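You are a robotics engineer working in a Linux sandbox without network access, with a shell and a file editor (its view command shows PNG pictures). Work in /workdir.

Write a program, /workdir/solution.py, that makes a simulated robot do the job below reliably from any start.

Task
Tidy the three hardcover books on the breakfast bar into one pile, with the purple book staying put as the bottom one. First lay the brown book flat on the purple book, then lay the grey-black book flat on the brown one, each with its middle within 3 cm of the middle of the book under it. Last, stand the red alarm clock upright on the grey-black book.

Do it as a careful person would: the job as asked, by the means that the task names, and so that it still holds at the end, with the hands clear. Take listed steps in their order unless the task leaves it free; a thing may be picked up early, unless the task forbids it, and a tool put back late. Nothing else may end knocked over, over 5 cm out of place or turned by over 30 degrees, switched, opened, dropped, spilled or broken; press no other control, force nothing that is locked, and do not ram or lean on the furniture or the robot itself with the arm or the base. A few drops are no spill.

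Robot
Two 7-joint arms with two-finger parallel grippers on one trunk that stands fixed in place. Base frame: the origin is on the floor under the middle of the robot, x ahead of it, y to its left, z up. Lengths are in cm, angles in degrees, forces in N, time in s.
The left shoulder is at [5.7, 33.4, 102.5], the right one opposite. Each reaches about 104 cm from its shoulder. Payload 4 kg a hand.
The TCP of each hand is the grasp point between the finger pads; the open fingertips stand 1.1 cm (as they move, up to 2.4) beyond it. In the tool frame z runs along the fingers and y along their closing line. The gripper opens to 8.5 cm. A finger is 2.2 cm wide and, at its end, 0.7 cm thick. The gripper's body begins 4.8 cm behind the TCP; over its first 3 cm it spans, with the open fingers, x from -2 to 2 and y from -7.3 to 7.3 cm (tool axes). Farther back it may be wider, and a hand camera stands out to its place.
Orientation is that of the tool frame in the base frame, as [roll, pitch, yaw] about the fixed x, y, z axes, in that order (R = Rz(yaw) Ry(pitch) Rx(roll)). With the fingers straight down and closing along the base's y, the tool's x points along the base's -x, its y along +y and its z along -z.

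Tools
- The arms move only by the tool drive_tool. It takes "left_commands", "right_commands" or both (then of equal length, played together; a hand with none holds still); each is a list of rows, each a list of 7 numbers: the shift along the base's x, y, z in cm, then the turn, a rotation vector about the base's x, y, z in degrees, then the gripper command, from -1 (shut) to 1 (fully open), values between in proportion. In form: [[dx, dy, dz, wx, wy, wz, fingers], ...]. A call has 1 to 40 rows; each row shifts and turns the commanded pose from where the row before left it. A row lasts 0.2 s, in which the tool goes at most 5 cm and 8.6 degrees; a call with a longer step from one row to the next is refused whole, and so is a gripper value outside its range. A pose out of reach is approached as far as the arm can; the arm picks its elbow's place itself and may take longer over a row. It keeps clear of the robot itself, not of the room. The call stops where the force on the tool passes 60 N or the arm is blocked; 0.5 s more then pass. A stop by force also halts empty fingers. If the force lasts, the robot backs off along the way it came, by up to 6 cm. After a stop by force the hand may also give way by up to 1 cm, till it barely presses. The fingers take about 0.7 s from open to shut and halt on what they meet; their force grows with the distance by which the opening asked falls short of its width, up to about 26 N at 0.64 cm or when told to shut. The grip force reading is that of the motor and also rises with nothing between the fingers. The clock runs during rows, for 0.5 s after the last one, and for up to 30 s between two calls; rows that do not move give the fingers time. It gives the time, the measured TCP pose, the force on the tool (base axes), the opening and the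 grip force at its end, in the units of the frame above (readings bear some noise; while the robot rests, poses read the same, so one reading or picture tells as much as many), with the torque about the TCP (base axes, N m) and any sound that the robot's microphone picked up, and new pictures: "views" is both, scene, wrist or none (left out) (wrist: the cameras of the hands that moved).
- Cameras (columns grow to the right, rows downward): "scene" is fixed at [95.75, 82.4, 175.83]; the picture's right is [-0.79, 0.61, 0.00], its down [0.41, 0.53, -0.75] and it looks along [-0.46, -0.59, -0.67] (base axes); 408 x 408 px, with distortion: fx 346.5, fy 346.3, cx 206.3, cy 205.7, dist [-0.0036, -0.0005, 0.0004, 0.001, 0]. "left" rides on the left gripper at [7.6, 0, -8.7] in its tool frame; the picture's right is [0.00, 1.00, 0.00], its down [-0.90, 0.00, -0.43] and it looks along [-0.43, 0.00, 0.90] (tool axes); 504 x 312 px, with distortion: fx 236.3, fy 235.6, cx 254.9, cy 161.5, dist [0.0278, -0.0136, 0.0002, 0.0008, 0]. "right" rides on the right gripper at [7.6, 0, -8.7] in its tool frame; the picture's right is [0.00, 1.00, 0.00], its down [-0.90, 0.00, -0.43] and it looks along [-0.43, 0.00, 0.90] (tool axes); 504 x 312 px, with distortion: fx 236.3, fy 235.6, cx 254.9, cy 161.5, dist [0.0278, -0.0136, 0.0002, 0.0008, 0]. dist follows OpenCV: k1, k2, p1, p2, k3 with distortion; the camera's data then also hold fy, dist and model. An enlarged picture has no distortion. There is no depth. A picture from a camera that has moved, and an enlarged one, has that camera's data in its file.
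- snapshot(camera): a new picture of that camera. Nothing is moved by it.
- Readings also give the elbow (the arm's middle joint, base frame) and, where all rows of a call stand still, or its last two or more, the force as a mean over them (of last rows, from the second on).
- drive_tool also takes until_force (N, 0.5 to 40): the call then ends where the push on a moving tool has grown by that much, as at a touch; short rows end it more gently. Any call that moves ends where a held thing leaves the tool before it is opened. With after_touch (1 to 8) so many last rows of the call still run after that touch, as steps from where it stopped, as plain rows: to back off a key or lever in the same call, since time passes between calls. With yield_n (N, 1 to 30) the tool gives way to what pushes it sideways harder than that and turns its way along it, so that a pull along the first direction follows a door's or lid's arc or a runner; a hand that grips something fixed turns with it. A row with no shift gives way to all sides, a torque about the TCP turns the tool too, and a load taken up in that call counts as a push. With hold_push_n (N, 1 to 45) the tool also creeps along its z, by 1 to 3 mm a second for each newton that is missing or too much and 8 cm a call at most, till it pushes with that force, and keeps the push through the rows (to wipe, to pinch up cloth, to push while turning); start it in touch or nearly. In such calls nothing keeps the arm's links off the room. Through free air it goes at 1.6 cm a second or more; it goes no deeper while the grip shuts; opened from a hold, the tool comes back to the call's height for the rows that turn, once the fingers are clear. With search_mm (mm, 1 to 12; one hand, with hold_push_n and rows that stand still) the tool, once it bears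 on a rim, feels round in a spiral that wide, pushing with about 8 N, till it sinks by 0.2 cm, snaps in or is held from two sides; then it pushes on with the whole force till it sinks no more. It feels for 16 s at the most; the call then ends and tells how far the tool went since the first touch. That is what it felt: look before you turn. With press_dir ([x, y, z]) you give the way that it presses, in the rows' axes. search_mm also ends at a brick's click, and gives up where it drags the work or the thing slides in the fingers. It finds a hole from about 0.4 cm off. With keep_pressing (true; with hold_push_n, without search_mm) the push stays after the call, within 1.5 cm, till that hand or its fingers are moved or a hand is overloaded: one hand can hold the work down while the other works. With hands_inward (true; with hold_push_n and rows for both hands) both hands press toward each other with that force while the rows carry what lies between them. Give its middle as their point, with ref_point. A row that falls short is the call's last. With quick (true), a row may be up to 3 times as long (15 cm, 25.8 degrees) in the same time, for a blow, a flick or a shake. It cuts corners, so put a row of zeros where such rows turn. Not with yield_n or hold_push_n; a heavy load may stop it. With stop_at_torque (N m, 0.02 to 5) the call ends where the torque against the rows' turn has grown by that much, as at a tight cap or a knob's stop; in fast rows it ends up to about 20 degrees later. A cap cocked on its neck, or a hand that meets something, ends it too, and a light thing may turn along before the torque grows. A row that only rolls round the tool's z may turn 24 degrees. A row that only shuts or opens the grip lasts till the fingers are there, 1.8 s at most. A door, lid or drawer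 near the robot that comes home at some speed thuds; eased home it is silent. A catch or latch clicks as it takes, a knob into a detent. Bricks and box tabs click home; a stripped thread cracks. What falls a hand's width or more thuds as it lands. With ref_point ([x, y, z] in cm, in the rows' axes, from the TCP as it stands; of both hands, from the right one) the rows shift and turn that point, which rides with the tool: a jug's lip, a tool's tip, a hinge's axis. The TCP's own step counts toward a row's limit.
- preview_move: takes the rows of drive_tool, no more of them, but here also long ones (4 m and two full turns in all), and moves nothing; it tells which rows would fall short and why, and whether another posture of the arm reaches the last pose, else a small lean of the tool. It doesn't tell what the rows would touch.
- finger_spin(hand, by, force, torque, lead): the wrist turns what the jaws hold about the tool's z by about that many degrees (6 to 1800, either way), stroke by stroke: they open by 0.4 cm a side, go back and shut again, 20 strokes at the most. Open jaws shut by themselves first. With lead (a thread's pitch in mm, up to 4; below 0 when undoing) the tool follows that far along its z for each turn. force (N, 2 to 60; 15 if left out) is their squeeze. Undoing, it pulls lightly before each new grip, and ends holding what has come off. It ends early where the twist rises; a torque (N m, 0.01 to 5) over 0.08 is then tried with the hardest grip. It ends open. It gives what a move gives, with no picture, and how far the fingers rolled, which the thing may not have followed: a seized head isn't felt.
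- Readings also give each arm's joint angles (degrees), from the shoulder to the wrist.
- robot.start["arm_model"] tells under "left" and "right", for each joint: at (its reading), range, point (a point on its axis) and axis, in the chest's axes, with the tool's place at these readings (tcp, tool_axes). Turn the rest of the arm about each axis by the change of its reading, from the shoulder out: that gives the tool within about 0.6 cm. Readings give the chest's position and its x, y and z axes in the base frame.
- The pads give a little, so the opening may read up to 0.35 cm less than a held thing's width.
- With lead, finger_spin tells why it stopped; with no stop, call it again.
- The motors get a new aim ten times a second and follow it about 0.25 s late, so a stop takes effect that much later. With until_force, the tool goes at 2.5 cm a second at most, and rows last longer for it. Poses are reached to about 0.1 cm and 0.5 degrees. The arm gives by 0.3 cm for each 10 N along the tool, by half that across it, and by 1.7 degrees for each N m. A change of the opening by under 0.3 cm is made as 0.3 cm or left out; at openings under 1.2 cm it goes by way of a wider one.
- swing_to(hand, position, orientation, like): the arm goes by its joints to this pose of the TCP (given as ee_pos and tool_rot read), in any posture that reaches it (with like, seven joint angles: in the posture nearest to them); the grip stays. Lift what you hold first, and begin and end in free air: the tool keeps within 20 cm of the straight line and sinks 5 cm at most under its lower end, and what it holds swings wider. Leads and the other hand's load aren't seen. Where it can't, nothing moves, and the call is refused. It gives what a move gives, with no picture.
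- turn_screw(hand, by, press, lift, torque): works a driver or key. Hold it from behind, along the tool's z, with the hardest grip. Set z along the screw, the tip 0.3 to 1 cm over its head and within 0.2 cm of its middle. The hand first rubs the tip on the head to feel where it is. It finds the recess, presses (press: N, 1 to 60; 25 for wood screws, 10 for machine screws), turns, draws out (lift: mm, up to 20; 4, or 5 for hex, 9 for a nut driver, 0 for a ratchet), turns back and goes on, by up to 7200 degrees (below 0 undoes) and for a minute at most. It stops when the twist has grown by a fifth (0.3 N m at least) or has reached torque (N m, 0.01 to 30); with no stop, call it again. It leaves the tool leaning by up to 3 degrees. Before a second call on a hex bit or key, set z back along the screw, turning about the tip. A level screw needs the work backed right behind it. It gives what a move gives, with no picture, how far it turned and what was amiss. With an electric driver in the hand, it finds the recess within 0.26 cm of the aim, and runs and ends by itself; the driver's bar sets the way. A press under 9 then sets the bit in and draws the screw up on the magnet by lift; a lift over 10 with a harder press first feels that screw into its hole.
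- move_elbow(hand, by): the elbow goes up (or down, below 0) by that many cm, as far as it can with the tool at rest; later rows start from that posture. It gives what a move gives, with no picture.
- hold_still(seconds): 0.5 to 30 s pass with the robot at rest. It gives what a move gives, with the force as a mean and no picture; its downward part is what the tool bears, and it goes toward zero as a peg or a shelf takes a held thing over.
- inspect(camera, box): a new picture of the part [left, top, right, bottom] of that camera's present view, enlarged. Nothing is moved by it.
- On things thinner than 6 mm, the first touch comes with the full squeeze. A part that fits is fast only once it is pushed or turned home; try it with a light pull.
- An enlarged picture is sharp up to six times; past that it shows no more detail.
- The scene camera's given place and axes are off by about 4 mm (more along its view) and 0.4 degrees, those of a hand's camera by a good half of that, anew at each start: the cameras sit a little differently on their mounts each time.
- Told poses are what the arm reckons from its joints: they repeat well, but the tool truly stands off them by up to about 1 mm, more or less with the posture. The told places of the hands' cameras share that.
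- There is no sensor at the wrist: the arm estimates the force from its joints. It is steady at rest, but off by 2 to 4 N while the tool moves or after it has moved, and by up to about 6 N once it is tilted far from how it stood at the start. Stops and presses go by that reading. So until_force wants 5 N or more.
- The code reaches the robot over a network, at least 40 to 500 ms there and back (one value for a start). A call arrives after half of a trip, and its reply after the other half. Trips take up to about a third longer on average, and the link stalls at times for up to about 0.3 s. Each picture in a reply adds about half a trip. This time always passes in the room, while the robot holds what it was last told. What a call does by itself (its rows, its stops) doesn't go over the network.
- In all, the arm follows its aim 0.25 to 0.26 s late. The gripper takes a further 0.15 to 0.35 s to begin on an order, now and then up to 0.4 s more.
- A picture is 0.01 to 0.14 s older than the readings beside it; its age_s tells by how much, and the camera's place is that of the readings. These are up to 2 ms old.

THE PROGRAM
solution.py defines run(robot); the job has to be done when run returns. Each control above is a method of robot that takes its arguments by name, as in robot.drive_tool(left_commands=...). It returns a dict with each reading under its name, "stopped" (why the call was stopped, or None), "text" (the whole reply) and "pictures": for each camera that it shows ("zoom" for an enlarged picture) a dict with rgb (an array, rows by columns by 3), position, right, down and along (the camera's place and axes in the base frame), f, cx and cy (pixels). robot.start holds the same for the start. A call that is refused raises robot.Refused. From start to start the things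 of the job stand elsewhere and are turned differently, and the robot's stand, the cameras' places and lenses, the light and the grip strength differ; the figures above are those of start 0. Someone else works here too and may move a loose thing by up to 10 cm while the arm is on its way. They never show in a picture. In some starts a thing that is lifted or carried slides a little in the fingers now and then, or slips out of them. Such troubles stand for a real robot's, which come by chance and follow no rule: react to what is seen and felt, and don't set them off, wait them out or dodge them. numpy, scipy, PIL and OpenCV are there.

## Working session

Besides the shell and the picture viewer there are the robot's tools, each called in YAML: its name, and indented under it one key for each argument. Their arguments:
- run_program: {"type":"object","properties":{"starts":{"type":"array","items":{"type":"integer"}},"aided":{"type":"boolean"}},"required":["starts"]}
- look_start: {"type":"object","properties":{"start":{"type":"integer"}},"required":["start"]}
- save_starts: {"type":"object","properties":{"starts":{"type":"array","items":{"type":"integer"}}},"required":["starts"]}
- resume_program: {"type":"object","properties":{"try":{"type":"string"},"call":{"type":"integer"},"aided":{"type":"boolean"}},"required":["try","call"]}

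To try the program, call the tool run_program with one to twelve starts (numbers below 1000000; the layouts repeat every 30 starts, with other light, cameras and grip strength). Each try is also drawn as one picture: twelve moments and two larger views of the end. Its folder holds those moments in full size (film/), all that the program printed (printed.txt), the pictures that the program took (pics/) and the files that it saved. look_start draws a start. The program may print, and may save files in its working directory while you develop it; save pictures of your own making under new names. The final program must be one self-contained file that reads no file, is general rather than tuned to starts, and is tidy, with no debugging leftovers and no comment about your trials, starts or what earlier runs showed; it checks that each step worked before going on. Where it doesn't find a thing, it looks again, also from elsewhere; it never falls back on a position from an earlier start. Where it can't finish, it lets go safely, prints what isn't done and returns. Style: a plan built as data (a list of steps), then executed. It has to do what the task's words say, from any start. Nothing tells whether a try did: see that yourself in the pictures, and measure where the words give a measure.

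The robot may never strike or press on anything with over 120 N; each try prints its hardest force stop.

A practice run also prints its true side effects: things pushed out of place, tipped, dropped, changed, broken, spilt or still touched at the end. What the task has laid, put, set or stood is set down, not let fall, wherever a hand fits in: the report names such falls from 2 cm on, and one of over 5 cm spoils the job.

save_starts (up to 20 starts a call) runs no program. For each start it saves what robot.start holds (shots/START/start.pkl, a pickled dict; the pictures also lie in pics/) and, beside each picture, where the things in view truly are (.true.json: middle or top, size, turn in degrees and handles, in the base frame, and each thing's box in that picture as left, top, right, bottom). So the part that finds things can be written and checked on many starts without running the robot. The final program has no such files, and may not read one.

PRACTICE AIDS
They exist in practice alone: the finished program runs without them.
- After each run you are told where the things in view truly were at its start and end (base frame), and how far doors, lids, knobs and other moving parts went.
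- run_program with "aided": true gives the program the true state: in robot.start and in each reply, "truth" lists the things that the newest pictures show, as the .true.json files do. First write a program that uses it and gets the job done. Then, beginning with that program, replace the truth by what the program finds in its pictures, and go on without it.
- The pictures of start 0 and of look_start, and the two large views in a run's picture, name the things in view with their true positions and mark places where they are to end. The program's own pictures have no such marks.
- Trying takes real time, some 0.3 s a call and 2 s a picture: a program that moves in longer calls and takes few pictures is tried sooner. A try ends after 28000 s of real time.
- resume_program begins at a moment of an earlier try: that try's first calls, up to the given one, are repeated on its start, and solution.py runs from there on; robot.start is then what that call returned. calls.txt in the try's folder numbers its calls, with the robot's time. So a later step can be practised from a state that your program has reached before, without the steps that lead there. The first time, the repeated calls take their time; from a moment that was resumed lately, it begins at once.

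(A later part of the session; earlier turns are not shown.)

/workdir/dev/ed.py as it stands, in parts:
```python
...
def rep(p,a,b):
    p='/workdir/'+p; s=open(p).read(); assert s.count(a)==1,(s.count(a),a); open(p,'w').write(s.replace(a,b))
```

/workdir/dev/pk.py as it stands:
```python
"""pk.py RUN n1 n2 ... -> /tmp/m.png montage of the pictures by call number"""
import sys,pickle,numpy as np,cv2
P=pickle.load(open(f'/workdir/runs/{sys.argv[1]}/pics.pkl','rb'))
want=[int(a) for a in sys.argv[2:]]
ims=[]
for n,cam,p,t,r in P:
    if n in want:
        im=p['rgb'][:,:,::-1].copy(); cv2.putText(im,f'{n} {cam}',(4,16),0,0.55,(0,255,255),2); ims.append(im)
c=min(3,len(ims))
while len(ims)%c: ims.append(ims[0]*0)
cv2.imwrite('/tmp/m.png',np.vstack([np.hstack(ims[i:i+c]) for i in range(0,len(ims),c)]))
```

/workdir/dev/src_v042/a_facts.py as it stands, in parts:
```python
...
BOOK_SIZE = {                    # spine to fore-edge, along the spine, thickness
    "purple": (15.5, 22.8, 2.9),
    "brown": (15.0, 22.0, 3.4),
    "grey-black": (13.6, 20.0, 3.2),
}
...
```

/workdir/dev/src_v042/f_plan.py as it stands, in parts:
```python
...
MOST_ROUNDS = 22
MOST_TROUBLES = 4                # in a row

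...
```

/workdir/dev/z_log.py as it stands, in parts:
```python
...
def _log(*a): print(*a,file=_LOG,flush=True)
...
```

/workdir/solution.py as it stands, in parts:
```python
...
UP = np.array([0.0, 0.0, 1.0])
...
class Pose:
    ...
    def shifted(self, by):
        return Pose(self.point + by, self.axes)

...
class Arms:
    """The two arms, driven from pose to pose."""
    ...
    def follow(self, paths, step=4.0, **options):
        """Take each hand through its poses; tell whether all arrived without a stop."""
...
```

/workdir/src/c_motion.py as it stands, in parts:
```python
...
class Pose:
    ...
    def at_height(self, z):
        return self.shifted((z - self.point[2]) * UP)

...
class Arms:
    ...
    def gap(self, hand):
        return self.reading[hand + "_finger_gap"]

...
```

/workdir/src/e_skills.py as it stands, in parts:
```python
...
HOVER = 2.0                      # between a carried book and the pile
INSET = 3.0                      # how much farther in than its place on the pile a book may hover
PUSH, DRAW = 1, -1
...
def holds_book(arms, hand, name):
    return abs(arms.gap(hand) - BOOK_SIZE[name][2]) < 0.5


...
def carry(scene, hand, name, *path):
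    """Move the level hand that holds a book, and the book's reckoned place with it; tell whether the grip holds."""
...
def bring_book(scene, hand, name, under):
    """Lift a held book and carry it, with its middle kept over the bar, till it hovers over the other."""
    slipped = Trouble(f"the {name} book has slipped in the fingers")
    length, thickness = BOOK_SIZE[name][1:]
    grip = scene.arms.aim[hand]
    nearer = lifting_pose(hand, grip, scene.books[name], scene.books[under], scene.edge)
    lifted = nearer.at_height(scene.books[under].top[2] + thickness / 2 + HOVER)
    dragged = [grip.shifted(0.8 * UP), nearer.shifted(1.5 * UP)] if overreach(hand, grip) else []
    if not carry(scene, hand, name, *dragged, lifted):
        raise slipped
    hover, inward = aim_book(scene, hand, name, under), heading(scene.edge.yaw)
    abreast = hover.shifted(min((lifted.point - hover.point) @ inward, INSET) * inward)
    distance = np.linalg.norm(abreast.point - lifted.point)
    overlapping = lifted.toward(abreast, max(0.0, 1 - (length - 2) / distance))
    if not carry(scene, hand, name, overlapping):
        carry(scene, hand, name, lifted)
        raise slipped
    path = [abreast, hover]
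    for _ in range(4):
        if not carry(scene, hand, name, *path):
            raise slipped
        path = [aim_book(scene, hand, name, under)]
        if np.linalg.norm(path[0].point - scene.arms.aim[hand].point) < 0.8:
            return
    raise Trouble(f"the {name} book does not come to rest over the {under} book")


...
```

run_program:
  starts: [187,192,194,200,202,205,208,214,215,238,244,245]
  aided: true

```text
start 187: the program ran to its end; ended at 190 s after 113 calls; force stops 0; side effects: none; picture: runs/046_start187/film.png
truly, at the start (base frame, cm): book middle [61.8, 29.5, 93.2], turned -46.0 degrees; book middle [61.5, 2.6, 93.0], turned 0.0 degrees; book middle [61.0, -27.0, 93.1], turned 0.0 degrees; alarm clock middle [77.6, 23.9, 99.1], turned 26.0 degrees
truly, at the end (base frame, cm): book middle [61.4, 2.6, 96.1], turned 3.0 degrees; book middle [61.5, 2.6, 93.0], turned 1.0 degrees; book middle [61.3, 2.0, 99.4], turned 2.0 degrees; alarm clock middle [60.9, 2.3, 108.6], turned 28.0 degrees
truly, parts that move: kitchen scale tare button slides from 0 (shut) to 2 (open) mm: -0 at the start, -0 to -0 on the way, -0 at the end
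Done: the books are piled and the clock stands on them.

start 192: the program ran to its end; ended at 191 s after 113 calls; force stops 0; side effects: none; picture: runs/046_start192/film.png
truly, at the start (base frame, cm): book middle [61.8, 29.5, 93.2], turned -46.0 degrees; book middle [61.5, 2.6, 93.0], turned 0.0 degrees; book middle [61.0, -27.0, 93.1], turned 0.0 degrees; alarm clock middle [76.1, 14.6, 99.1], turned -151.0 degrees
truly, at the end (base frame, cm): book middle [61.2, 2.6, 96.1], turned 1.0 degrees; book middle [61.5, 2.6, 93.0], turned 0.0 degrees; book middle [61.3, 2.2, 99.4], turned 0.0 degrees; alarm clock middle [61.0, 3.0, 108.6], turned -150.0 degrees
truly, parts that move: kitchen scale tare button slides from 0 (shut) to 2 (open) mm: -0 at the start, -0 to -0 on the way, -0 at the end
Done: the books are piled and the clock stands on them.

start 194: the program ran to its end; ended at 259 s after 137 calls; force stops 0; side effects: none; picture: runs/046_start194/film.png
truly, at the start (base frame, cm): book middle [61.8, 29.5, 93.2], turned -46.0 degrees; book middle [61.5, 2.6, 93.0], turned 0.0 degrees; book middle [61.0, -27.0, 93.1], turned 0.0 degrees; alarm clock middle [77.6, -7.6, 99.1], turned -175.0 degrees
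truly, at the end (base frame, cm): book middle [61.4, 2.7, 96.1], turned 3.0 degrees; book middle [61.5, 2.6, 93.0], turned 1.0 degrees; book middle [61.3, 2.2, 99.4], turned 3.0 degrees; alarm clock middle [60.5, 2.4, 108.6], turned -171.0 degrees
truly, parts that move: kitchen scale tare button slides from 0 (shut) to 2 (open) mm: -0 at the start, -0 to -0 on the way, -0 at the end; kitchen faucet tap lever turns from 0 (shut) to 40 (open) degrees: -0 at the start, -0 to -0 on the way, -0 at the end; kitchen faucet spout turns from 0 (shut) to 60 (open) degrees: 40 at the start, 40 to 40 on the way, 40 at the end
Trouble: the fingers missed the brown book
Done: the books are piled and the clock stands on them.

start 200: the program ran to its end; ended at 182 s after 113 calls; force stops 0; side effects: none; picture: runs/046_start200/film.png
truly, at the start (base frame, cm): book middle [61.8, 29.5, 93.2], turned -46.0 degrees; book middle [61.5, 2.6, 93.0], turned 0.0 degrees; book middle [61.0, -27.0, 93.1], turned 0.0 degrees; alarm clock middle [77.3, 11.0, 99.1], turned -67.0 degrees
truly, at the end (base frame, cm): book middle [61.2, 2.6, 96.1], turned 1.0 degrees; book middle [61.5, 2.6, 93.0], turned 0.0 degrees; book middle [61.0, 2.5, 99.4], turned 1.0 degrees; alarm clock middle [60.7, 2.3, 108.6], turned -64.0 degrees
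truly, parts that move: kitchen scale tare button slides from 0 (shut) to 2 (open) mm: -0 at the start, -0 to -0 on the way, -0 at the end
Done: the books are piled and the clock stands on them.

start 202: the program ran to its end; ended at 204 s after 113 calls; force stops 0; side effects: none; picture: runs/046_start202/film.png
truly, at the start (base frame, cm): book middle [61.8, 29.5, 93.2], turned -46.0 degrees; book middle [61.5, 2.6, 93.0], turned 0.0 degrees; book middle [61.0, -27.0, 93.1], turned 0.0 degrees; alarm clock middle [74.2, 14.2, 99.1], turned -97.0 degrees
truly, at the end (base frame, cm): book middle [61.4, 2.8, 96.1], turned 3.0 degrees; book middle [61.5, 2.6, 93.0], turned 0.0 degrees; book middle [61.3, 2.2, 99.4], turned 3.0 degrees; alarm clock middle [60.5, 2.3, 108.6], turned -101.0 degrees
truly, parts that move: kitchen scale tare button slides from 0 (shut) to 2 (open) mm: -0 at the start, -0 to -0 on the way, -0 at the end
Done: the books are piled and the clock stands on them.

start 205: the program ran to its end; ended at 228 s after 134 calls; force stops 0; side effects: none; picture: runs/046_start205/film.png
truly, at the start (base frame, cm): book middle [61.8, 29.5, 93.2], turned -46.0 degrees; book middle [61.5, 2.6, 93.0], turned 0.0 degrees; book middle [61.0, -27.0, 93.1], turned 0.0 degrees; alarm clock middle [77.2, 5.7, 99.1], turned -39.0 degrees
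truly, at the end (base frame, cm): book middle [61.8, 2.6, 96.1], turned 0.0 degrees; book middle [61.5, 2.6, 93.0], turned 0.0 degrees; book middle [62.2, 2.5, 99.4], turned -1.0 degrees; alarm clock middle [62.5, 2.7, 108.6], turned -39.0 degrees
truly, parts that move: kitchen scale tare button slides from 0 (shut) to 2 (open) mm: -0 at the start, -0 to -0 on the way, -0 at the end
Trouble: the spine of the grey-black book is no longer within reach
Done: the books are piled and the clock stands on them.

start 208: the program ran to its end; ended at 235 s after 115 calls; force stops 0; side effects: none; picture: runs/046_start208/film.png
truly, at the start (base frame, cm): book middle [61.8, 24.5, 93.2], turned -46.0 degrees; book middle [61.5, -2.4, 93.0], turned 0.0 degrees; book middle [61.0, -32.0, 93.1], turned 0.0 degrees; alarm clock middle [77.0, 3.0, 99.1], turned -179.0 degrees
truly, at the end (base frame, cm): book middle [62.0, -2.4, 96.1], turned 8.0 degrees; book middle [61.5, -2.4, 93.0], turned 2.0 degrees; book middle [62.3, -3.1, 99.4], turned 8.0 degrees; alarm clock middle [62.0, -3.2, 108.6], turned 172.0 degrees
truly, parts that move: kitchen scale tare button slides from 0 (shut) to 2 (open) mm: -0 at the start, -0 to -0 on the way, -0 at the end
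Done: the books are piled and the clock stands on them.

start 214: the program ran to its end; ended at 232 s after 134 calls; force stops 0; side effects: none; picture: runs/046_start214/film.png
truly, at the start (base frame, cm): book middle [61.8, 24.5, 93.2], turned -46.0 degrees; book middle [61.5, -2.4, 93.0], turned 0.0 degrees; book middle [61.0, -32.0, 93.1], turned 0.0 degrees; alarm clock middle [76.4, 6.3, 99.1], turned -126.0 degrees
truly, at the end (base frame, cm): book middle [61.6, -2.8, 96.1], turned 7.0 degrees; book middle [61.5, -2.4, 93.0], turned 4.0 degrees; book middle [61.5, -3.3, 99.4], turned 9.0 degrees; alarm clock middle [61.3, -4.0, 108.6], turned -127.0 degrees
truly, parts that move: kitchen scale tare button slides from 0 (shut) to 2 (open) mm: -0 at the start, -0 to -0 on the way, -0 at the end
Trouble: the spine of the brown book is no longer within reach
Done: the books are piled and the clock stands on them.

start 215: the program ran to its end; ended at 231 s after 136 calls; force stops 0; side effects: none; picture: runs/046_start215/film.png
truly, at the start (base frame, cm): book middle [61.8, 34.5, 93.2], turned -46.0 degrees; book middle [61.5, 7.6, 93.0], turned 0.0 degrees; book middle [61.0, -22.0, 93.1], turned 0.0 degrees; alarm clock middle [75.9, -10.4, 99.1], turned 165.0 degrees
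truly, at the end (base frame, cm): book middle [61.7, 7.5, 96.1], turned 4.0 degrees; book middle [61.5, 7.6, 93.0], turned 2.0 degrees; book middle [61.5, 7.1, 99.4], turned 5.0 degrees; alarm clock middle [61.2, 6.9, 108.6], turned 161.0 degrees
truly, parts that move: kitchen scale tare button slides from 0 (shut) to 2 (open) mm: -0 at the start, -0 to -0 on the way, -0 at the end; kitchen faucet tap lever turns from 0 (shut) to 40 (open) degrees: -0 at the start, -0 to -0 on the way, -0 at the end
Trouble: the spine of the brown book is no longer within reach
Done: the books are piled and the clock stands on them.

start 238: the program ran to its end; ended at 219 s after 134 calls; force stops 0; side effects: none; picture: runs/046_start238/film.png
truly, at the start (base frame, cm): book middle [61.8, 24.5, 93.2], turned -46.0 degrees; book middle [61.5, -2.4, 93.0], turned 0.0 degrees; book middle [61.0, -32.0, 93.1], turned 0.0 degrees; alarm clock middle [77.0, 2.9, 99.1], turned -179.0 degrees
truly, at the end (base frame, cm): book middle [61.7, -3.0, 96.1], turned 6.0 degrees; book middle [61.5, -2.4, 93.0], turned 4.0 degrees; book middle [61.5, -3.5, 99.4], turned 6.0 degrees; alarm clock middle [60.9, -3.3, 108.6], turned 170.0 degrees
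truly, parts that move: kitchen scale tare button slides from 0 (shut) to 2 (open) mm: -0 at the start, -0 to -0 on the way, -0 at the end
Trouble: the spine of the brown book is no longer within reach
Done: the books are piled and the clock stands on them.

start 244: the program ran to its end; ended at 235 s after 134 calls; force stops 0; side effects: none; picture: runs/046_start244/film.png
truly, at the start (base frame, cm): book middle [61.8, 24.5, 93.2], turned -46.0 degrees; book middle [61.5, -2.4, 93.0], turned 0.0 degrees; book middle [61.0, -32.0, 93.1], turned 0.0 degrees; alarm clock middle [76.4, 6.3, 99.1], turned -126.0 degrees
truly, at the end (base frame, cm): book middle [61.4, -2.4, 96.1], turned 0.0 degrees; book middle [61.5, -2.4, 93.0], turned 0.0 degrees; book middle [61.2, -2.7, 99.4], turned -1.0 degrees; alarm clock middle [60.9, -1.8, 108.6], turned -125.0 degrees
truly, parts that move: kitchen scale tare button slides from 0 (shut) to 2 (open) mm: -0 at the start, -0 to -0 on the way, -0 at the end
Trouble: the spine of the brown book is no longer within reach
Done: the books are piled and the clock stands on them.

start 245: the program ran to its end; ended at 225 s after 123 calls; force stops 0; side effects: book on the floor; book was dropped, not set down; picture: runs/046_start245/film.png
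truly, at the start (base frame, cm): book middle [61.8, 34.5, 93.2], turned -46.0 degrees; book middle [61.5, 7.6, 93.0], turned 0.0 degrees; book middle [61.0, -22.0, 93.1], turned 0.0 degrees; alarm clock middle [75.9, -10.4, 99.1], turned 165.0 degrees
truly, at the end (base frame, cm): book middle [61.2, 7.7, 96.1], turned 0.0 degrees; book middle [61.5, 7.6, 93.0], turned -1.0 degrees; book middle [41.6, -22.2, 1.6], turned 4.0 degrees; alarm clock middle [75.9, -10.4, 99.1], turned 165.0 degrees
truly, parts that move: kitchen scale tare button slides from 0 (shut) to 2 (open) mm: -0 at the start, -0 to -0 on the way, -0 at the end
Trouble: the brown book has slipped in the fingers
Trouble: the left hand has lost what it held
Trouble: not to be seen: grey-black book
Trouble: not to be seen: grey-black book
Trouble: not to be seen: grey-black book
Trouble: not to be seen: grey-black book
Not done: lay the grey-black book on the brown book
Not done: centre the grey-black book on the brown book
Not done: stand the alarm clock on the grey-black book
```

```bash
cd /workdir; grep -n "lost what" runs/046_start245/log.txt; grep -B22 -A10 "lost what" runs/046_start245/log.txt | sed -e 's/ q=\[[^]]*\]//' | cut -c1-200; grep -B8 -A10 "slipped" runs/046_start245/log.txt | sed -e 's/ q=\[[^]]*\]//' | cut -c1-200
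```

```text
124:## Trouble: the left hand has lost what it held
72 snap right ['survey', 'views_from', 'view'] 
      clock True [ 75.5  -10.44  91.5 ] [164.29   0.68   1.  ] err (array([-0.4 , -0.04,  0.1 ]), -1)
      book grey-black True [ 60.96 -21.7   94.7 ] 0.4 err [-0.04  0.3   0.  ]
      book brown True [60.98  7.87 97.8 ] 0.8 err [-0.22  0.17  0.  ]
      book purple True [61.2   7.69 94.4 ] 0.3 err [-0.3   0.09 -0.05]
## Next: lay the grey-black book on the brown book
73 t=148.2 lay_book>move right n=1 p=[53.2, -10.07, 124.08] r=[179.9, -30.4, 0.2] F=[2.0, -1.4, 0.1] gap=8.53 
74 t=152.1 lay_book>take_book>move left n=15 p=[45.48, -22.63, 93.0] r=[-89.9, 0.2, -84.2] F=[2.9, -3.1, 0.5] gap=5.64 
75 snap right ['lay_book', 'take_book', 'view'] 
      book grey-black True [ 61.13 -21.76  94.7 ] 0.6 err [0.13 0.24 0.  ]
76 t=153.8 lay_book>take_book>move left n=1 p=[49.41, -22.45, 93.03] r=[-90.1, 0.2, -84.4] F=[3.0, -4.0, -0.4] gap=5.64 
77 snap right ['lay_book', 'take_book', 'view'] 
      book grey-black True [ 61.13 -21.77  94.7 ] 0.6 err [0.13 0.23 0.  ]
78 t=158.1 take_book>bear_on>feel left n=14 p=[53.44, -21.87, 93.0] r=[-90.1, 0.2, -84.4] F=[3.6, -3.7, 0.7] gap=5.64 
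79 t=160.2 lay_book>take_book>open_to left n=4 p=[53.39, -21.87, 93.07] r=[-90.0, 0.1, -84.4] F=[2.7, -2.6, 3.0] gap=3.16 
80 t=161.7 lay_book>take_book>move left n=3 p=[51.44, -21.92, 93.06] r=[-90.1, 0.1, -84.3] F=[4.4, -2.8, 0.0] gap=3.16 
81 t=163.7 lay_book>take_book>open_to left n=4 p=[51.43, -21.93, 93.18] r=[-90.1, 0.1, -84.3] F=[3.2, -3.5, 0.3] gap=5.64 
82 snap right ['lay_book', 'take_book', 'view'] TRUTH grey-black=[59.0, -22.1, 93.1] yaw0.0 tilt90 z[91.5, 94.7]
      book grey-black True [ 59.18 -21.8   94.7 ] 0.6 err [0.18 0.3  0.  ]
83 t=166.7 take_book>bear_on>feel left n=7 p=[53.44, -21.85, 92.98] r=[-90.1, 0.1, -84.3] F=[3.5, -2.7, 1.2] gap=5.64 
84 t=168.9 lay_book>take_book>open_to left n=4 p=[53.4, -21.88, 93.06] r=[-89.8, 0.0, -84.3] F=[3.9, -1.6, 3.3] gap=3.16 
85 t=171.1 bring_book>carry>move left n=6 p=[53.26, -21.9, 101.45] r=[-90.0, -0.2, -84.5] F=[2.1, -3.1, -1.3] gap=0.0 STOP  the held thing left the tool; the commanded 
## Trouble: the left hand has lost what it held
86 t=172.7 stand_back left n=4 p=[45.9, -22.67, 101.51] r=[-90.1, -0.2, -84.4] F=[4.8, -3.7, 0.7] gap=0.0 
      >> heard: thud, thud
87 t=177.2 stand_back left n=14 p=[53.22, 27.54, 123.9] r=[-179.8, -30.2, -0.3] F=[0.8, 0.0, 0.1] gap=0.0 
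88 t=179.5 survey>views_from>take_posts left n=1 p=[53.14, 27.75, 124.14] r=[179.9, -29.9, 0.3] F=[-0.4, -0.5, 0.3] gap=8.53 
88 t=179.5 survey>views_from>take_posts right n=1 p=[53.18, -12.29, 123.96] r=[179.9, -30.3, 0.2] F=[1.9, -1.2, 1.9] gap=8.53 
89 snap left ['survey', 'views_from', 'view'] TRUTH grey-black=[41.6, -22.2, 1.6] yaw4.0 tilt90 z[0.0, 3.2]
90 snap right ['survey', 'views_from', 'view'] 
      clock True [ 75.53 -10.45  91.5 ] [164.16   0.69   1.  ] err (array([-0.37, -0.05,  0.1 ]), -1)
      book grey-black False [ 59.18 -21.8   94.7 ] 0.6 err [17.58  0.4  91.5 ]
      book brown True [61.    7.86 97.8 ] 0.7 err [-0.2   0.16  0.  ]
18 t=40.9 lay_book>take_book>open_to right n=4 p=[53.19, 34.05, 93.16] r=[90.1, -0.2, 105.0] F=[3.0, -2.0, 2.2] gap=3.36 
19 t=42.4 lay_book>take_book>move right n=3 p=[51.45, 34.07, 93.14] r=[90.1, -0.1, 104.8] F=[8.5, -1.4, -1.2] gap=3.36 
20 t=44.5 lay_book>take_book>open_to right n=4 p=[51.33, 34.12, 93.27] r=[90.2, -0.1, 104.9] F=[5.8, -1.4, -1.4] gap=5.84 
21 snap left ['lay_book', 'take_book', 'view'] TRUTH brown=[60.0, 34.5, 93.2] yaw-26.0 tilt90 z[91.5, 94.9]
      book brown True [59.67 34.33 94.9 ] 0.1 err [-0.33 -0.17  0.  ]
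22 t=47.4 take_book>bear_on>feel right n=7 p=[53.13, 34.27, 93.07] r=[90.2, -0.1, 104.9] F=[4.3, -1.2, 0.7] gap=5.84 
23 t=49.7 lay_book>take_book>open_to right n=4 p=[53.1, 34.31, 93.14] r=[90.1, -0.1, 104.9] F=[3.9, -0.9, 1.2] gap=3.36 
24 t=52.2 bring_book>carry>move right n=4 p=[53.19, 34.37, 98.06] r=[90.3, -0.3, 105.0] F=[5.8, -0.4, -9.3] gap=4.0 
## Trouble: the brown book has slipped in the fingers
25 t=57.0 set_down>bear_on>feel right n=40 p=[53.17, 34.36, 93.1] r=[89.2, 0.1, 105.0] F=[3.6, -1.7, -2.1] gap=3.36 STOP  the force on the tool changed by as much as 
26 t=58.7 set_down>bear_on>feel right n=3 p=[53.17, 34.36, 93.1] r=[89.3, 0.0, 104.9] F=[4.5, -1.8, -2.4] gap=3.36 STOP  the force on the tool changed by as much as 
27 t=59.8 stand_back>set_down>bear_on right n=1 p=[53.16, 34.36, 93.11] r=[89.4, 0.0, 104.9] F=[3.9, -1.2, -3.8] gap=3.36 
28 t=63.0 stand_back>open_to right n=4 p=[53.15, 34.34, 92.99] r=[90.0, -0.3, 104.9] F=[4.5, 0.4, -1.3] gap=4.84 
29 t=64.7 stand_back right n=4 p=[45.93, 32.38, 93.02] r=[90.0, -0.3, 105.0] F=[6.5, -0.6, -0.6] gap=4.84 
30 t=69.1 stand_back right n=14 p=[53.34, -12.04, 123.79] r=[-179.5, -29.9, -0.5] F=[3.1, -1.3, -1.9] gap=4.84 
31 t=71.5 survey>views_from>take_posts left n=1 p=[53.29, 27.77, 124.01] r=[-179.8, -30.1, -0.1] F=[0.4, -1.1, -0.8] gap=8.53 
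31 t=71.5 survey>views_from>take_posts right n=1 p=[53.2, -12.22, 124.09] r=[179.7, -29.8, 0.4] F=[2.9, -1.8, -2.1] gap=8.53 
32 snap left ['survey', 'views_from', 'view'] TRUTH brown=[60.7, 34.6, 93.2] yaw-33.0 tilt90 z[91.5, 94.9]
33 snap right ['survey', 'views_from', 'view'] 
```

```bash
cd /workdir; cat > dev/x7.py <<'E'


def _run(robot):
    arms = Arms(robot)
    arms.opening["left"] = 0
    for k in range(6):
        arms.follow({"left": [arms.aim["left"].shifted(1.4 * UP)]}, 1.5)
        _log("    force", arms.reading["left_finger_force"], "torque", arms.reading["left_torque"])
        robot.snapshot(camera="right")
    robot.hold_still(seconds=1)
    robot.snapshot(camera="right")
E
cat src/*.py dev/z_log.py dev/x7.py > solution.py
```

```text
(no output)
```

resume_program:
  try: "046_start245"
  call: 84
  aided: true

```text
start 245: the program ran to its end; ended at 183 s after 14 calls; force stops 0; side effects: book is still touched; book doesn't lie flat; picture: runs/047_start245/film.png
truly, at the start (base frame, cm): book middle [61.8, 34.5, 93.2], turned -46.0 degrees; book middle [61.5, 7.6, 93.0], turned 0.0 degrees; book middle [61.0, -22.0, 93.1], turned 0.0 degrees; alarm clock middle [75.9, -10.4, 99.1], turned 165.0 degrees
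truly, at the end (base frame, cm): book middle [61.2, 7.7, 96.1], turned 0.0 degrees; book middle [61.5, 7.6, 93.0], turned -1.0 degrees; book middle [60.2, -22.1, 99.7], turned -179.0 degrees; alarm clock middle [75.9, -10.4, 99.1], turned 165.0 degrees; kitchen scale tare button middle [86.4, -35.5, 93.4], slid to -0.0 (shut 0.0, open 0.2); sponge middle [88.0, -12.0, 93.1]; kitchen scale middle [95.0, -30.0, 92.4], turned -90.0 degrees
truly, parts that move: kitchen scale tare button slides from 0 (shut) to 2 (open) mm: -0 at the start, -0 to -0 on the way, -0 at the end
```

```bash
cd /workdir; sed -e 's/ q=\[[^]]*\]//' runs/047_start245/log.txt | cut -c1-200; python dev/pk.py 047_start245 2 4 6 8 10 12
```

```text
1 t=170.0  left n=1 p=[53.4, -21.83, 94.09] r=[-90.8, 0.3, -84.3] F=[3.3, -1.2, -5.2] gap=3.16 
    force 27.7 torque [-0.28, 0.13, -0.1]
2 snap right [] TRUTH brown=[61.2, 7.7, 96.1] yaw0.0 tilt90 z[94.4, 97.8] purple=[61.5, 7.6, 93.0] yaw-1.0 tilt90 z[91.5, 94.4] grey-black=[59.1, -22.0, 93.9] yaw-180.0 tilt90 z[91.5, 96.3] clock=[75.
3 t=171.7  left n=1 p=[53.39, -21.79, 95.79] r=[-90.6, 0.4, -84.4] F=[2.9, -2.0, -4.3] gap=3.79 
    force 12.6 torque [-0.26, 0.21, 0.32]
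4 snap right [] TRUTH grey-black=[59.8, -22.0, 94.6] yaw180.0 tilt90 z[91.5, 97.7]
5 t=174.1  left n=1 p=[53.43, -21.8, 97.38] r=[-90.4, 0.3, -84.4] F=[3.7, -3.9, -5.2] gap=3.77 
    force 28.1 torque [0.01, 0.12, 0.26]
6 snap right [] TRUTH grey-black=[60.3, -22.0, 95.6] yaw-179.0 tilt90 z[92.0, 99.3]
7 t=176.5  left n=1 p=[53.3, -21.89, 98.61] r=[-90.2, 0.2, -84.4] F=[1.4, -2.9, -5.2] gap=3.72 
    force 27.8 torque [-0.23, 0.17, 0.35]
8 snap right [] TRUTH grey-black=[60.2, -22.1, 96.9] yaw-179.0 tilt90 z[93.2, 100.6]
9 t=178.1  left n=1 p=[53.33, -21.87, 99.95] r=[-90.3, 0.2, -84.4] F=[3.2, -0.8, -6.3] gap=3.72 
    force 27.9 torque [0.01, 0.08, 0.32]
10 snap right [] TRUTH grey-black=[60.2, -22.1, 98.3] yaw-179.0 tilt90 z[94.7, 102.0]
11 t=179.9  left n=1 p=[53.36, -21.86, 101.41] r=[-90.3, 0.2, -84.5] F=[1.7, -1.8, -4.3] gap=3.72 
    force 27.6 torque [-0.25, 0.36, 0.13]
12 snap right [] TRUTH grey-black=[60.2, -22.1, 99.7] yaw-179.0 tilt90 z[96.0, 103.3]
14 snap right [] 
```

View /tmp/m.png

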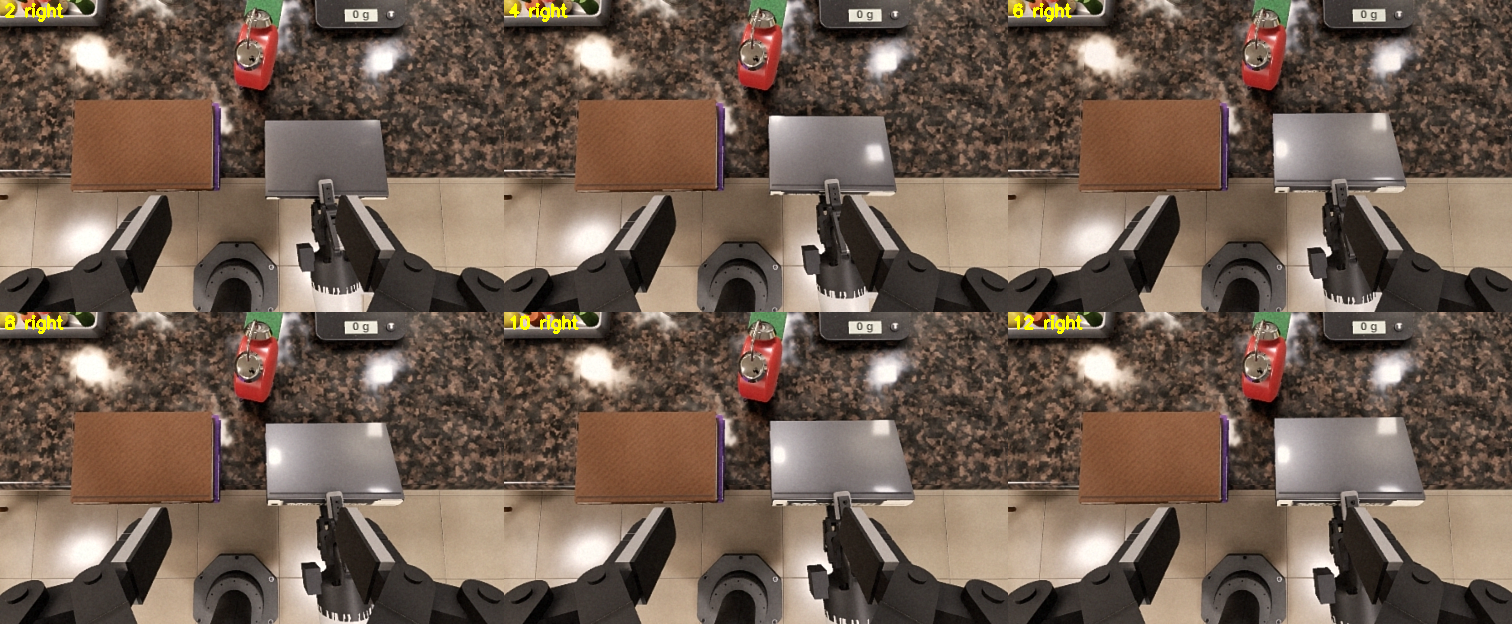

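```bash
cd /workdir; for h in left right; do echo $h; grep -h "\(carry>move\|take_book>open_to\) $h" runs/0{33,34,35,36,37,42,44,46}_*/log.txt | grep -o "gap=[0-9.]*" | sort | uniq -c | tr '\n' ' ' | sed 's/  */ /g'; echo; done; grep -h -A1 "gap=\(3.4\|3.5\|3.6\|3.7\|3.8\)" runs/0{33,34,35,36,37,42,44,46}_*/log.txt | grep "carry\|take_book\|##" | sed -e 's/ q=\[[^]]*\]//' | cut -c1-170 | head -20
```

```text
left
 2 gap=0.0 206 gap=3.15 239 gap=3.16 208 gap=3.17 2 gap=3.19 15 gap=3.2 1 gap=3.51 1 gap=3.6 1 gap=3.64 1 gap=3.72 1 gap=3.96 1 gap=4.03 1 gap=4.09 5 gap=5.62 21 gap=5.63 51 gap=5.64 15 gap=5.65 2 gap=5.66 
right
 2 gap=0.0 16 gap=3.34 205 gap=3.35 332 gap=3.36 136 gap=3.37 2 gap=3.59 1 gap=3.92 1 gap=3.93 1 gap=4.0 1 gap=4.05 1 gap=4.07 1 gap=4.16 1 gap=4.25 1 gap=4.28 1 gap=5.75 3 gap=5.79 7 gap=5.8 7 gap=5.81 29 gap=5.83 27 gap=5.84 23 gap=5.85 
50 t=94.7 bring_book>carry>move right n=5 p=[57.08, 29.47, 97.99] r=[89.9, -0.1, 99.5] F=[2.6, -0.5, -6.5] gap=3.59 
51 t=95.8 bring_book>carry>move right n=1 p=[58.42, 29.48, 97.9] r=[89.9, -0.1, 99.4] F=[1.9, 0.9, -6.4] gap=3.59 
## Trouble: the brown book has slipped in the fingers
108 t=202.5 bring_book>carry>move left n=6 p=[58.62, -26.91, 101.24] r=[-89.9, 0.3, -90.0] F=[0.8, 1.8, -8.2] gap=3.64 
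68 t=145.9 bring_book>carry>move left n=3 p=[63.1, -28.45, 94.75] r=[-89.7, 0.1, -104.7] F=[-2.8, 1.5, -4.5] gap=3.51 
69 t=148.1 bring_book>carry>move left n=5 p=[63.05, -28.43, 101.39] r=[-89.9, 0.1, -104.6] F=[-1.4, 3.0, -7.9] gap=3.2 
64 t=114.7 bring_book>carry>move left n=6 p=[58.69, -26.39, 101.29] r=[-89.8, 0.0, -89.8] F=[0.8, -0.6, -4.1] gap=3.72 
## Trouble: the grey-black book has slipped in the fingers
53 t=90.7 lay_book>take_book>move right n=3 p=[57.26, 29.39, 93.5] r=[89.9, 0.2, 95.1] F=[0.5, 0.2, -3.8] gap=3.6 
54 t=93.3 lay_book>take_book>open_to right n=4 p=[57.24, 29.4, 93.38] r=[89.9, 0.2, 95.0] F=[1.4, 0.7, 2.3] gap=5.75 
65 t=104.3 bring_book>carry>move left n=3 p=[63.23, -28.13, 94.79] r=[-90.2, -0.3, -104.9] F=[-1.0, 4.1, -1.4] gap=3.6 
66 t=106.7 bring_book>carry>move left n=5 p=[63.2, -28.18, 101.45] r=[-90.0, -0.1, -104.9] F=[-1.7, 5.2, -3.4] gap=3.96 
```

```bash
cd /workdir; python - <<'E'
exec(open('/workdir/dev/ed.py').read())
rep('src/e_skills.py','''    return abs(arms.gap(hand) - BOOK_SIZE[name][2]) < 0.5
''','''    """Whether the fingers lie flat on both covers; a book that droops wedges them apart."""
    return -0.5 < arms.gap(hand) - BOOK_SIZE[name][2] < 0.25
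''')
rep('src/e_skills.py','''    if not carry(scene, hand, name, *dragged, lifted):
        raise slipped
''','''    heights = np.linspace(grip.point[2], lifted.point[2], int((lifted.point[2] - grip.point[2]) / LIFT_STAGE) + 2)
    if not all(carry(scene, hand, name, pose) for pose in dragged + [nearer.at_height(z) for z in heights[1:]]):
        raise slipped
''')
rep('src/e_skills.py','''INSET = 3.0 ''','''LIFT_STAGE = 3.0                 # a book rises by so much at most before the grip is checked again
INSET = 3.0 ''')
rep('src/f_plan.py','MOST_TROUBLES = 4 ','MOST_TROUBLES = 5 ')
E
sed -n '/^def bring_book/,/^def lay_book/p' src/e_skills.py; sh dev/build.sh
```

```text
def bring_book(scene, hand, name, under):
    """Lift a held book and carry it, with its middle kept over the bar, till it hovers over the other."""
    slipped = Trouble(f"the {name} book has slipped in the fingers")
    length, thickness = BOOK_SIZE[name][1:]
    grip = scene.arms.aim[hand]
    nearer = lifting_pose(hand, grip, scene.books[name], scene.books[under], scene.edge)
    lifted = nearer.at_height(scene.books[under].top[2] + thickness / 2 + HOVER)
    dragged = [grip.shifted(0.8 * UP), nearer.shifted(1.5 * UP)] if overreach(hand, grip) else []
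    heights = np.linspace(grip.point[2], lifted.point[2], int((lifted.point[2] - grip.point[2]) / LIFT_STAGE) + 2)
    if not all(carry(scene, hand, name, pose) for pose in dragged + [nearer.at_height(z) for z in heights[1:]]):
        raise slipped
    hover, inward = aim_book(scene, hand, name, under), heading(scene.edge.yaw)
    abreast = hover.shifted(min((lifted.point - hover.point) @ inward, INSET) * inward)
    distance = np.linalg.norm(abreast.point - lifted.point)
    overlapping = lifted.toward(abreast, max(0.0, 1 - (length - 2) / distance))
    if not carry(scene, hand, name, overlapping):
        carry(scene, hand, name, lifted)
        raise slipped
    path = [abreast, hover]
    for _ in range(4):
        if not carry(scene, hand, name, *path):
            raise slipped
        path = [aim_book(scene, hand, name, under)]
        if np.linalg.norm(path[0].point - scene.arms.aim[hand].point) < 0.8:
            return
    raise Trouble(f"the {name} book does not come to rest over the {under} book")


def lay_book(scene, name, under):
1327 solution.py
```

run_program:
  starts: [245,186,166,86,135,131,126,122,102,91,37,41]
  aided: true

```text
start 245: the program ran to its end; ended at 226 s after 116 calls; force stops 0; side effects: none; picture: runs/048_start245/film.png
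truly, at the start (base frame, cm): book middle [61.8, 34.5, 93.2], turned -46.0 degrees; book middle [61.5, 7.6, 93.0], turned 0.0 degrees; book middle [61.0, -22.0, 93.1], turned 0.0 degrees; alarm clock middle [75.9, -10.4, 99.1], turned 165.0 degrees
truly, at the end (base frame, cm): book middle [61.1, 7.8, 96.1], turned -1.0 degrees; book middle [61.5, 7.6, 93.0], turned -1.0 degrees; book middle [61.1, 7.6, 99.4], turned -2.0 degrees; alarm clock middle [61.2, 8.4, 108.6], turned 162.0 degrees
truly, parts that move: kitchen scale tare button slides from 0 (shut) to 2 (open) mm: -0 at the start, -0 to -0 on the way, -0 at the end; kitchen faucet tap lever turns from 0 (shut) to 40 (open) degrees: -0 at the start, -0 to -0 on the way, -0 at the end; kitchen faucet spout turns from 0 (shut) to 60 (open) degrees: 40 at the start, 40 to 40 on the way, 40 at the end
Done: the books are piled and the clock stands on them.

start 186: the program ran to its end; ended at 279 s after 175 calls; force stops 0; side effects: none; picture: runs/048_start186/film.png
truly, at the start (base frame, cm): book middle [66.8, 34.5, 93.2], turned -46.0 degrees; book middle [66.5, 7.6, 93.0], turned 0.0 degrees; book middle [66.0, -22.0, 93.1], turned 0.0 degrees; alarm clock middle [81.6, 20.0, 99.1], turned 158.0 degrees
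truly, at the end (base frame, cm): book middle [66.3, 7.7, 96.1], turned 1.0 degrees; book middle [66.5, 7.6, 93.0], turned 0.0 degrees; book middle [66.0, 7.2, 99.4], turned 0.0 degrees; alarm clock middle [65.4, 8.0, 108.6], turned 119.0 degrees
truly, parts that move: kitchen scale tare button slides from 0 (shut) to 2 (open) mm: -0 at the start, -0 to -0 on the way, -0 at the end
Trouble: the spine of the brown book is no longer within reach
Trouble: the brown book has slipped in the fingers
Done: the books are piled and the clock stands on them.

start 166: the program ran to its end; ended at 233 s after 138 calls; force stops 0; side effects: none; picture: runs/048_start166/film.png
truly, at the start (base frame, cm): book middle [71.8, 24.5, 93.2], turned -46.0 degrees; book middle [71.5, -2.4, 93.0], turned 0.0 degrees; book middle [71.0, -32.0, 93.1], turned 0.0 degrees; alarm clock middle [86.7, 9.4, 99.1], turned 157.0 degrees
truly, at the end (base frame, cm): book middle [71.3, -2.5, 96.1], turned 1.0 degrees; book middle [71.5, -2.4, 93.0], turned 1.0 degrees; book middle [71.1, -2.8, 99.4], turned 0.0 degrees; alarm clock middle [71.2, -2.0, 108.6], turned 127.0 degrees
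truly, parts that move: kitchen scale tare button slides from 0 (shut) to 2 (open) mm: -0 at the start, -0 to -0 on the way, -0 at the end
Done: the books are piled and the clock stands on them.

start 86: the program ran to its end; ended at 231 s after 137 calls; force stops 0; side effects: none; picture: runs/048_start86/film.png
truly, at the start (base frame, cm): book middle [71.8, 29.5, 93.2], turned -46.0 degrees; book middle [71.5, 2.6, 93.0], turned 0.0 degrees; book middle [71.0, -27.0, 93.1], turned 0.0 degrees; alarm clock middle [90.5, -0.2, 99.1], turned 175.0 degrees
truly, at the end (base frame, cm): book middle [71.6, 2.7, 96.1], turned -4.0 degrees; book middle [71.5, 2.6, 93.0], turned -2.0 degrees; book middle [71.8, 2.8, 99.4], turned -6.0 degrees; alarm clock middle [72.3, 3.8, 108.6], turned 128.0 degrees
truly, parts that move: kitchen scale tare button slides from 0 (shut) to 2 (open) mm: -0 at the start, -0 to -0 on the way, -0 at the end; kitchen faucet tap lever turns from 0 (shut) to 40 (open) degrees: -0 at the start, -0 to -0 on the way, -0 at the end
Done: the books are piled and the clock stands on them.

start 135: the program ran to its end; ended at 262 s after 151 calls; force stops 0; side effects: none; picture: runs/048_start135/film.png
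truly, at the start (base frame, cm): book middle [66.8, 29.5, 93.2], turned -46.0 degrees; book middle [66.5, 2.6, 93.0], turned 0.0 degrees; book middle [66.0, -27.0, 93.1], turned 0.0 degrees; alarm clock middle [79.9, -14.4, 99.1], turned 6.0 degrees
truly, at the end (base frame, cm): book middle [66.7, 2.6, 96.1], turned 1.0 degrees; book middle [66.5, 2.6, 93.0], turned 0.0 degrees; book middle [66.6, 2.5, 99.4], turned 2.0 degrees; alarm clock middle [67.1, 2.0, 108.6], turned 48.0 degrees
truly, parts that move: kitchen scale tare button slides from 0 (shut) to 2 (open) mm: -0 at the start, -0 to -0 on the way, -0 at the end; kitchen faucet tap lever turns from 0 (shut) to 40 (open) degrees: -0 at the start, -0 to -0 on the way, -0 at the end
Trouble: the spine of the brown book is no longer within reach
Done: the books are piled and the clock stands on them.

start 131: the program ran to its end; ended at 131 s after 76 calls; force stops 0; side effects: book on the floor; book was dropped, not set down; picture: runs/048_start131/film.png
truly, at the start (base frame, cm): book middle [66.8, 24.5, 93.2], turned -46.0 degrees; book middle [66.5, -2.4, 93.0], turned 0.0 degrees; book middle [66.0, -32.0, 93.1], turned 0.0 degrees; alarm clock middle [80.3, -18.4, 99.1], turned -65.0 degrees
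truly, at the end (base frame, cm): book middle [48.4, 12.9, 1.7], turned -83.0 degrees; book middle [66.5, -2.4, 93.0], turned 0.0 degrees; book middle [66.0, -32.0, 93.1], turned 0.0 degrees; alarm clock middle [80.3, -18.4, 99.1], turned -65.0 degrees
Trouble: the brown book has slipped in the fingers
Trouble: not to be seen: brown book
Trouble: not to be seen: brown book
Trouble: not to be seen: brown book
Trouble: not to be seen: brown book
Trouble: not to be seen: brown book
Not done: lay the brown book on the purple book
Not done: centre the brown book on the purple book
Not done: lay the grey-black book on the brown book
Not done: centre the grey-black book on the brown book
Not done: stand the alarm clock on the grey-black book

start 126: the program ran to its end; ended at 233 s after 135 calls; force stops 0; side effects: none; picture: runs/048_start126/film.png
truly, at the start (base frame, cm): book middle [66.8, 34.5, 93.2], turned -46.0 degrees; book middle [66.5, 7.6, 93.0], turned 0.0 degrees; book middle [66.0, -22.0, 93.1], turned 0.0 degrees; alarm clock middle [81.6, 20.0, 99.1], turned 158.0 degrees
truly, at the end (base frame, cm): book middle [66.6, 7.6, 96.1], turned -3.0 degrees; book middle [66.5, 7.6, 93.0], turned -1.0 degrees; book middle [66.3, 7.8, 99.4], turned -5.0 degrees; alarm clock middle [66.8, 8.5, 108.6], turned 118.0 degrees
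truly, parts that move: kitchen scale tare button slides from 0 (shut) to 2 (open) mm: -0 at the start, -0 to -0 on the way, -0 at the end
Done: the books are piled and the clock stands on them.

start 122: the program ran to its end; ended at 269 s after 150 calls; force stops 0; side effects: none; picture: runs/048_start122/film.png
truly, at the start (base frame, cm): book middle [66.8, 29.5, 93.2], turned -46.0 degrees; book middle [66.5, 2.6, 93.0], turned 0.0 degrees; book middle [66.0, -27.0, 93.1], turned 0.0 degrees; alarm clock middle [84.2, -4.7, 99.1], turned 5.0 degrees
truly, at the end (base frame, cm): book middle [67.0, 2.3, 96.1], turned 4.0 degrees; book middle [66.5, 2.6, 93.0], turned 2.0 degrees; book middle [66.9, 2.1, 99.4], turned 5.0 degrees; alarm clock middle [67.3, 1.8, 108.6], turned 48.0 degrees
truly, parts that move: kitchen scale tare button slides from 0 (shut) to 2 (open) mm: -0 at the start, -0 to -0 on the way, -0 at the end; kitchen faucet tap lever turns from 0 (shut) to 40 (open) degrees: -0 at the start, -0 to -0 on the way, -0 at the end; kitchen faucet spout turns from 0 (shut) to 60 (open) degrees: 40 at the start, 40 to 40 on the way, 40 at the end
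Trouble: the brown book has slipped in the fingers
Done: the books are piled and the clock stands on them.

start 102: the program ran to its end; ended at 284 s after 139 calls; force stops 0; side effects: none; picture: runs/048_start102/film.png
truly, at the start (base frame, cm): book middle [61.8, 29.5, 93.2], turned -46.0 degrees; book middle [61.5, 2.6, 93.0], turned 0.0 degrees; book middle [61.0, -27.0, 93.1], turned 0.0 degrees; alarm clock middle [76.1, 14.6, 99.1], turned -151.0 degrees
truly, at the end (base frame, cm): book middle [61.4, 3.2, 96.1], turned -2.0 degrees; book middle [61.5, 2.6, 93.0], turned -2.0 degrees; book middle [60.7, 2.8, 99.4], turned -4.0 degrees; alarm clock middle [60.1, 4.0, 108.6], turned -151.0 degrees
truly, parts that move: kitchen scale tare button slides from 0 (shut) to 2 (open) mm: -0 at the start, -0 to -0 on the way, -0 at the end
Trouble: the spine of the brown book is no longer within reach
Done: the books are piled and the clock stands on them.

start 91: the program ran to its end; ended at 218 s after 116 calls; force stops 0; side effects: none; picture: runs/048_start91/film.png
truly, at the start (base frame, cm): book middle [66.8, 29.5, 93.2], turned -46.0 degrees; book middle [66.5, 2.6, 93.0], turned 0.0 degrees; book middle [66.0, -27.0, 93.1], turned 0.0 degrees; alarm clock middle [85.5, 11.0, 99.1], turned 89.0 degrees
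truly, at the end (base frame, cm): book middle [66.4, 2.8, 96.1], turned 1.0 degrees; book middle [66.5, 2.6, 93.0], turned 0.0 degrees; book middle [66.2, 2.6, 99.4], turned 1.0 degrees; alarm clock middle [66.4, 2.5, 108.6], turned 90.0 degrees
truly, parts that move: kitchen scale tare button slides from 0 (shut) to 2 (open) mm: -0 at the start, -0 to -0 on the way, -0 at the end
Done: the books are piled and the clock stands on them.

start 37: the program ran to its end; ended at 198 s after 116 calls; force stops 0; side effects: none; picture: runs/048_start37/film.png
truly, at the start (base frame, cm): book middle [61.8, 29.5, 93.2], turned -46.0 degrees; book middle [61.5, 2.6, 93.0], turned 0.0 degrees; book middle [61.0, -27.0, 93.1], turned 0.0 degrees; alarm clock middle [77.6, 23.9, 99.1], turned 26.0 degrees
truly, at the end (base frame, cm): book middle [61.2, 2.6, 96.1], turned 3.0 degrees; book middle [61.5, 2.6, 93.0], turned 1.0 degrees; book middle [61.0, 1.9, 99.4], turned 3.0 degrees; alarm clock middle [61.0, 2.2, 108.6], turned 24.0 degrees
truly, parts that move: kitchen scale tare button slides from 0 (shut) to 2 (open) mm: -0 at the start, -0 to -0 on the way, -0 at the end
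Done: the books are piled and the clock stands on them.

start 41: the program ran to its end; ended at 220 s after 134 calls; force stops 0; side effects: none; picture: runs/048_start41/film.png
truly, at the start (base frame, cm): book middle [66.8, 24.5, 93.2], turned -46.0 degrees; book middle [66.5, -2.4, 93.0], turned 0.0 degrees; book middle [66.0, -32.0, 93.1], turned 0.0 degrees; alarm clock middle [80.3, -18.4, 99.1], turned -65.0 degrees
truly, at the end (base frame, cm): book middle [66.5, -2.4, 96.1], turned 0.0 degrees; book middle [66.5, -2.4, 93.0], turned 0.0 degrees; book middle [66.2, -2.5, 99.4], turned 0.0 degrees; alarm clock middle [66.4, -2.5, 108.6], turned -64.0 degrees
truly, parts that move: kitchen scale tare button slides from 0 (shut) to 2 (open) mm: -0 at the start, -0 to -0 on the way, -0 at the end; kitchen faucet tap lever turns from 0 (shut) to 40 (open) degrees: -0 at the start, -0 to -0 on the way, -0 at the end
Trouble: the grey-black book has slipped in the fingers
Done: the books are piled and the clock stands on them.
```

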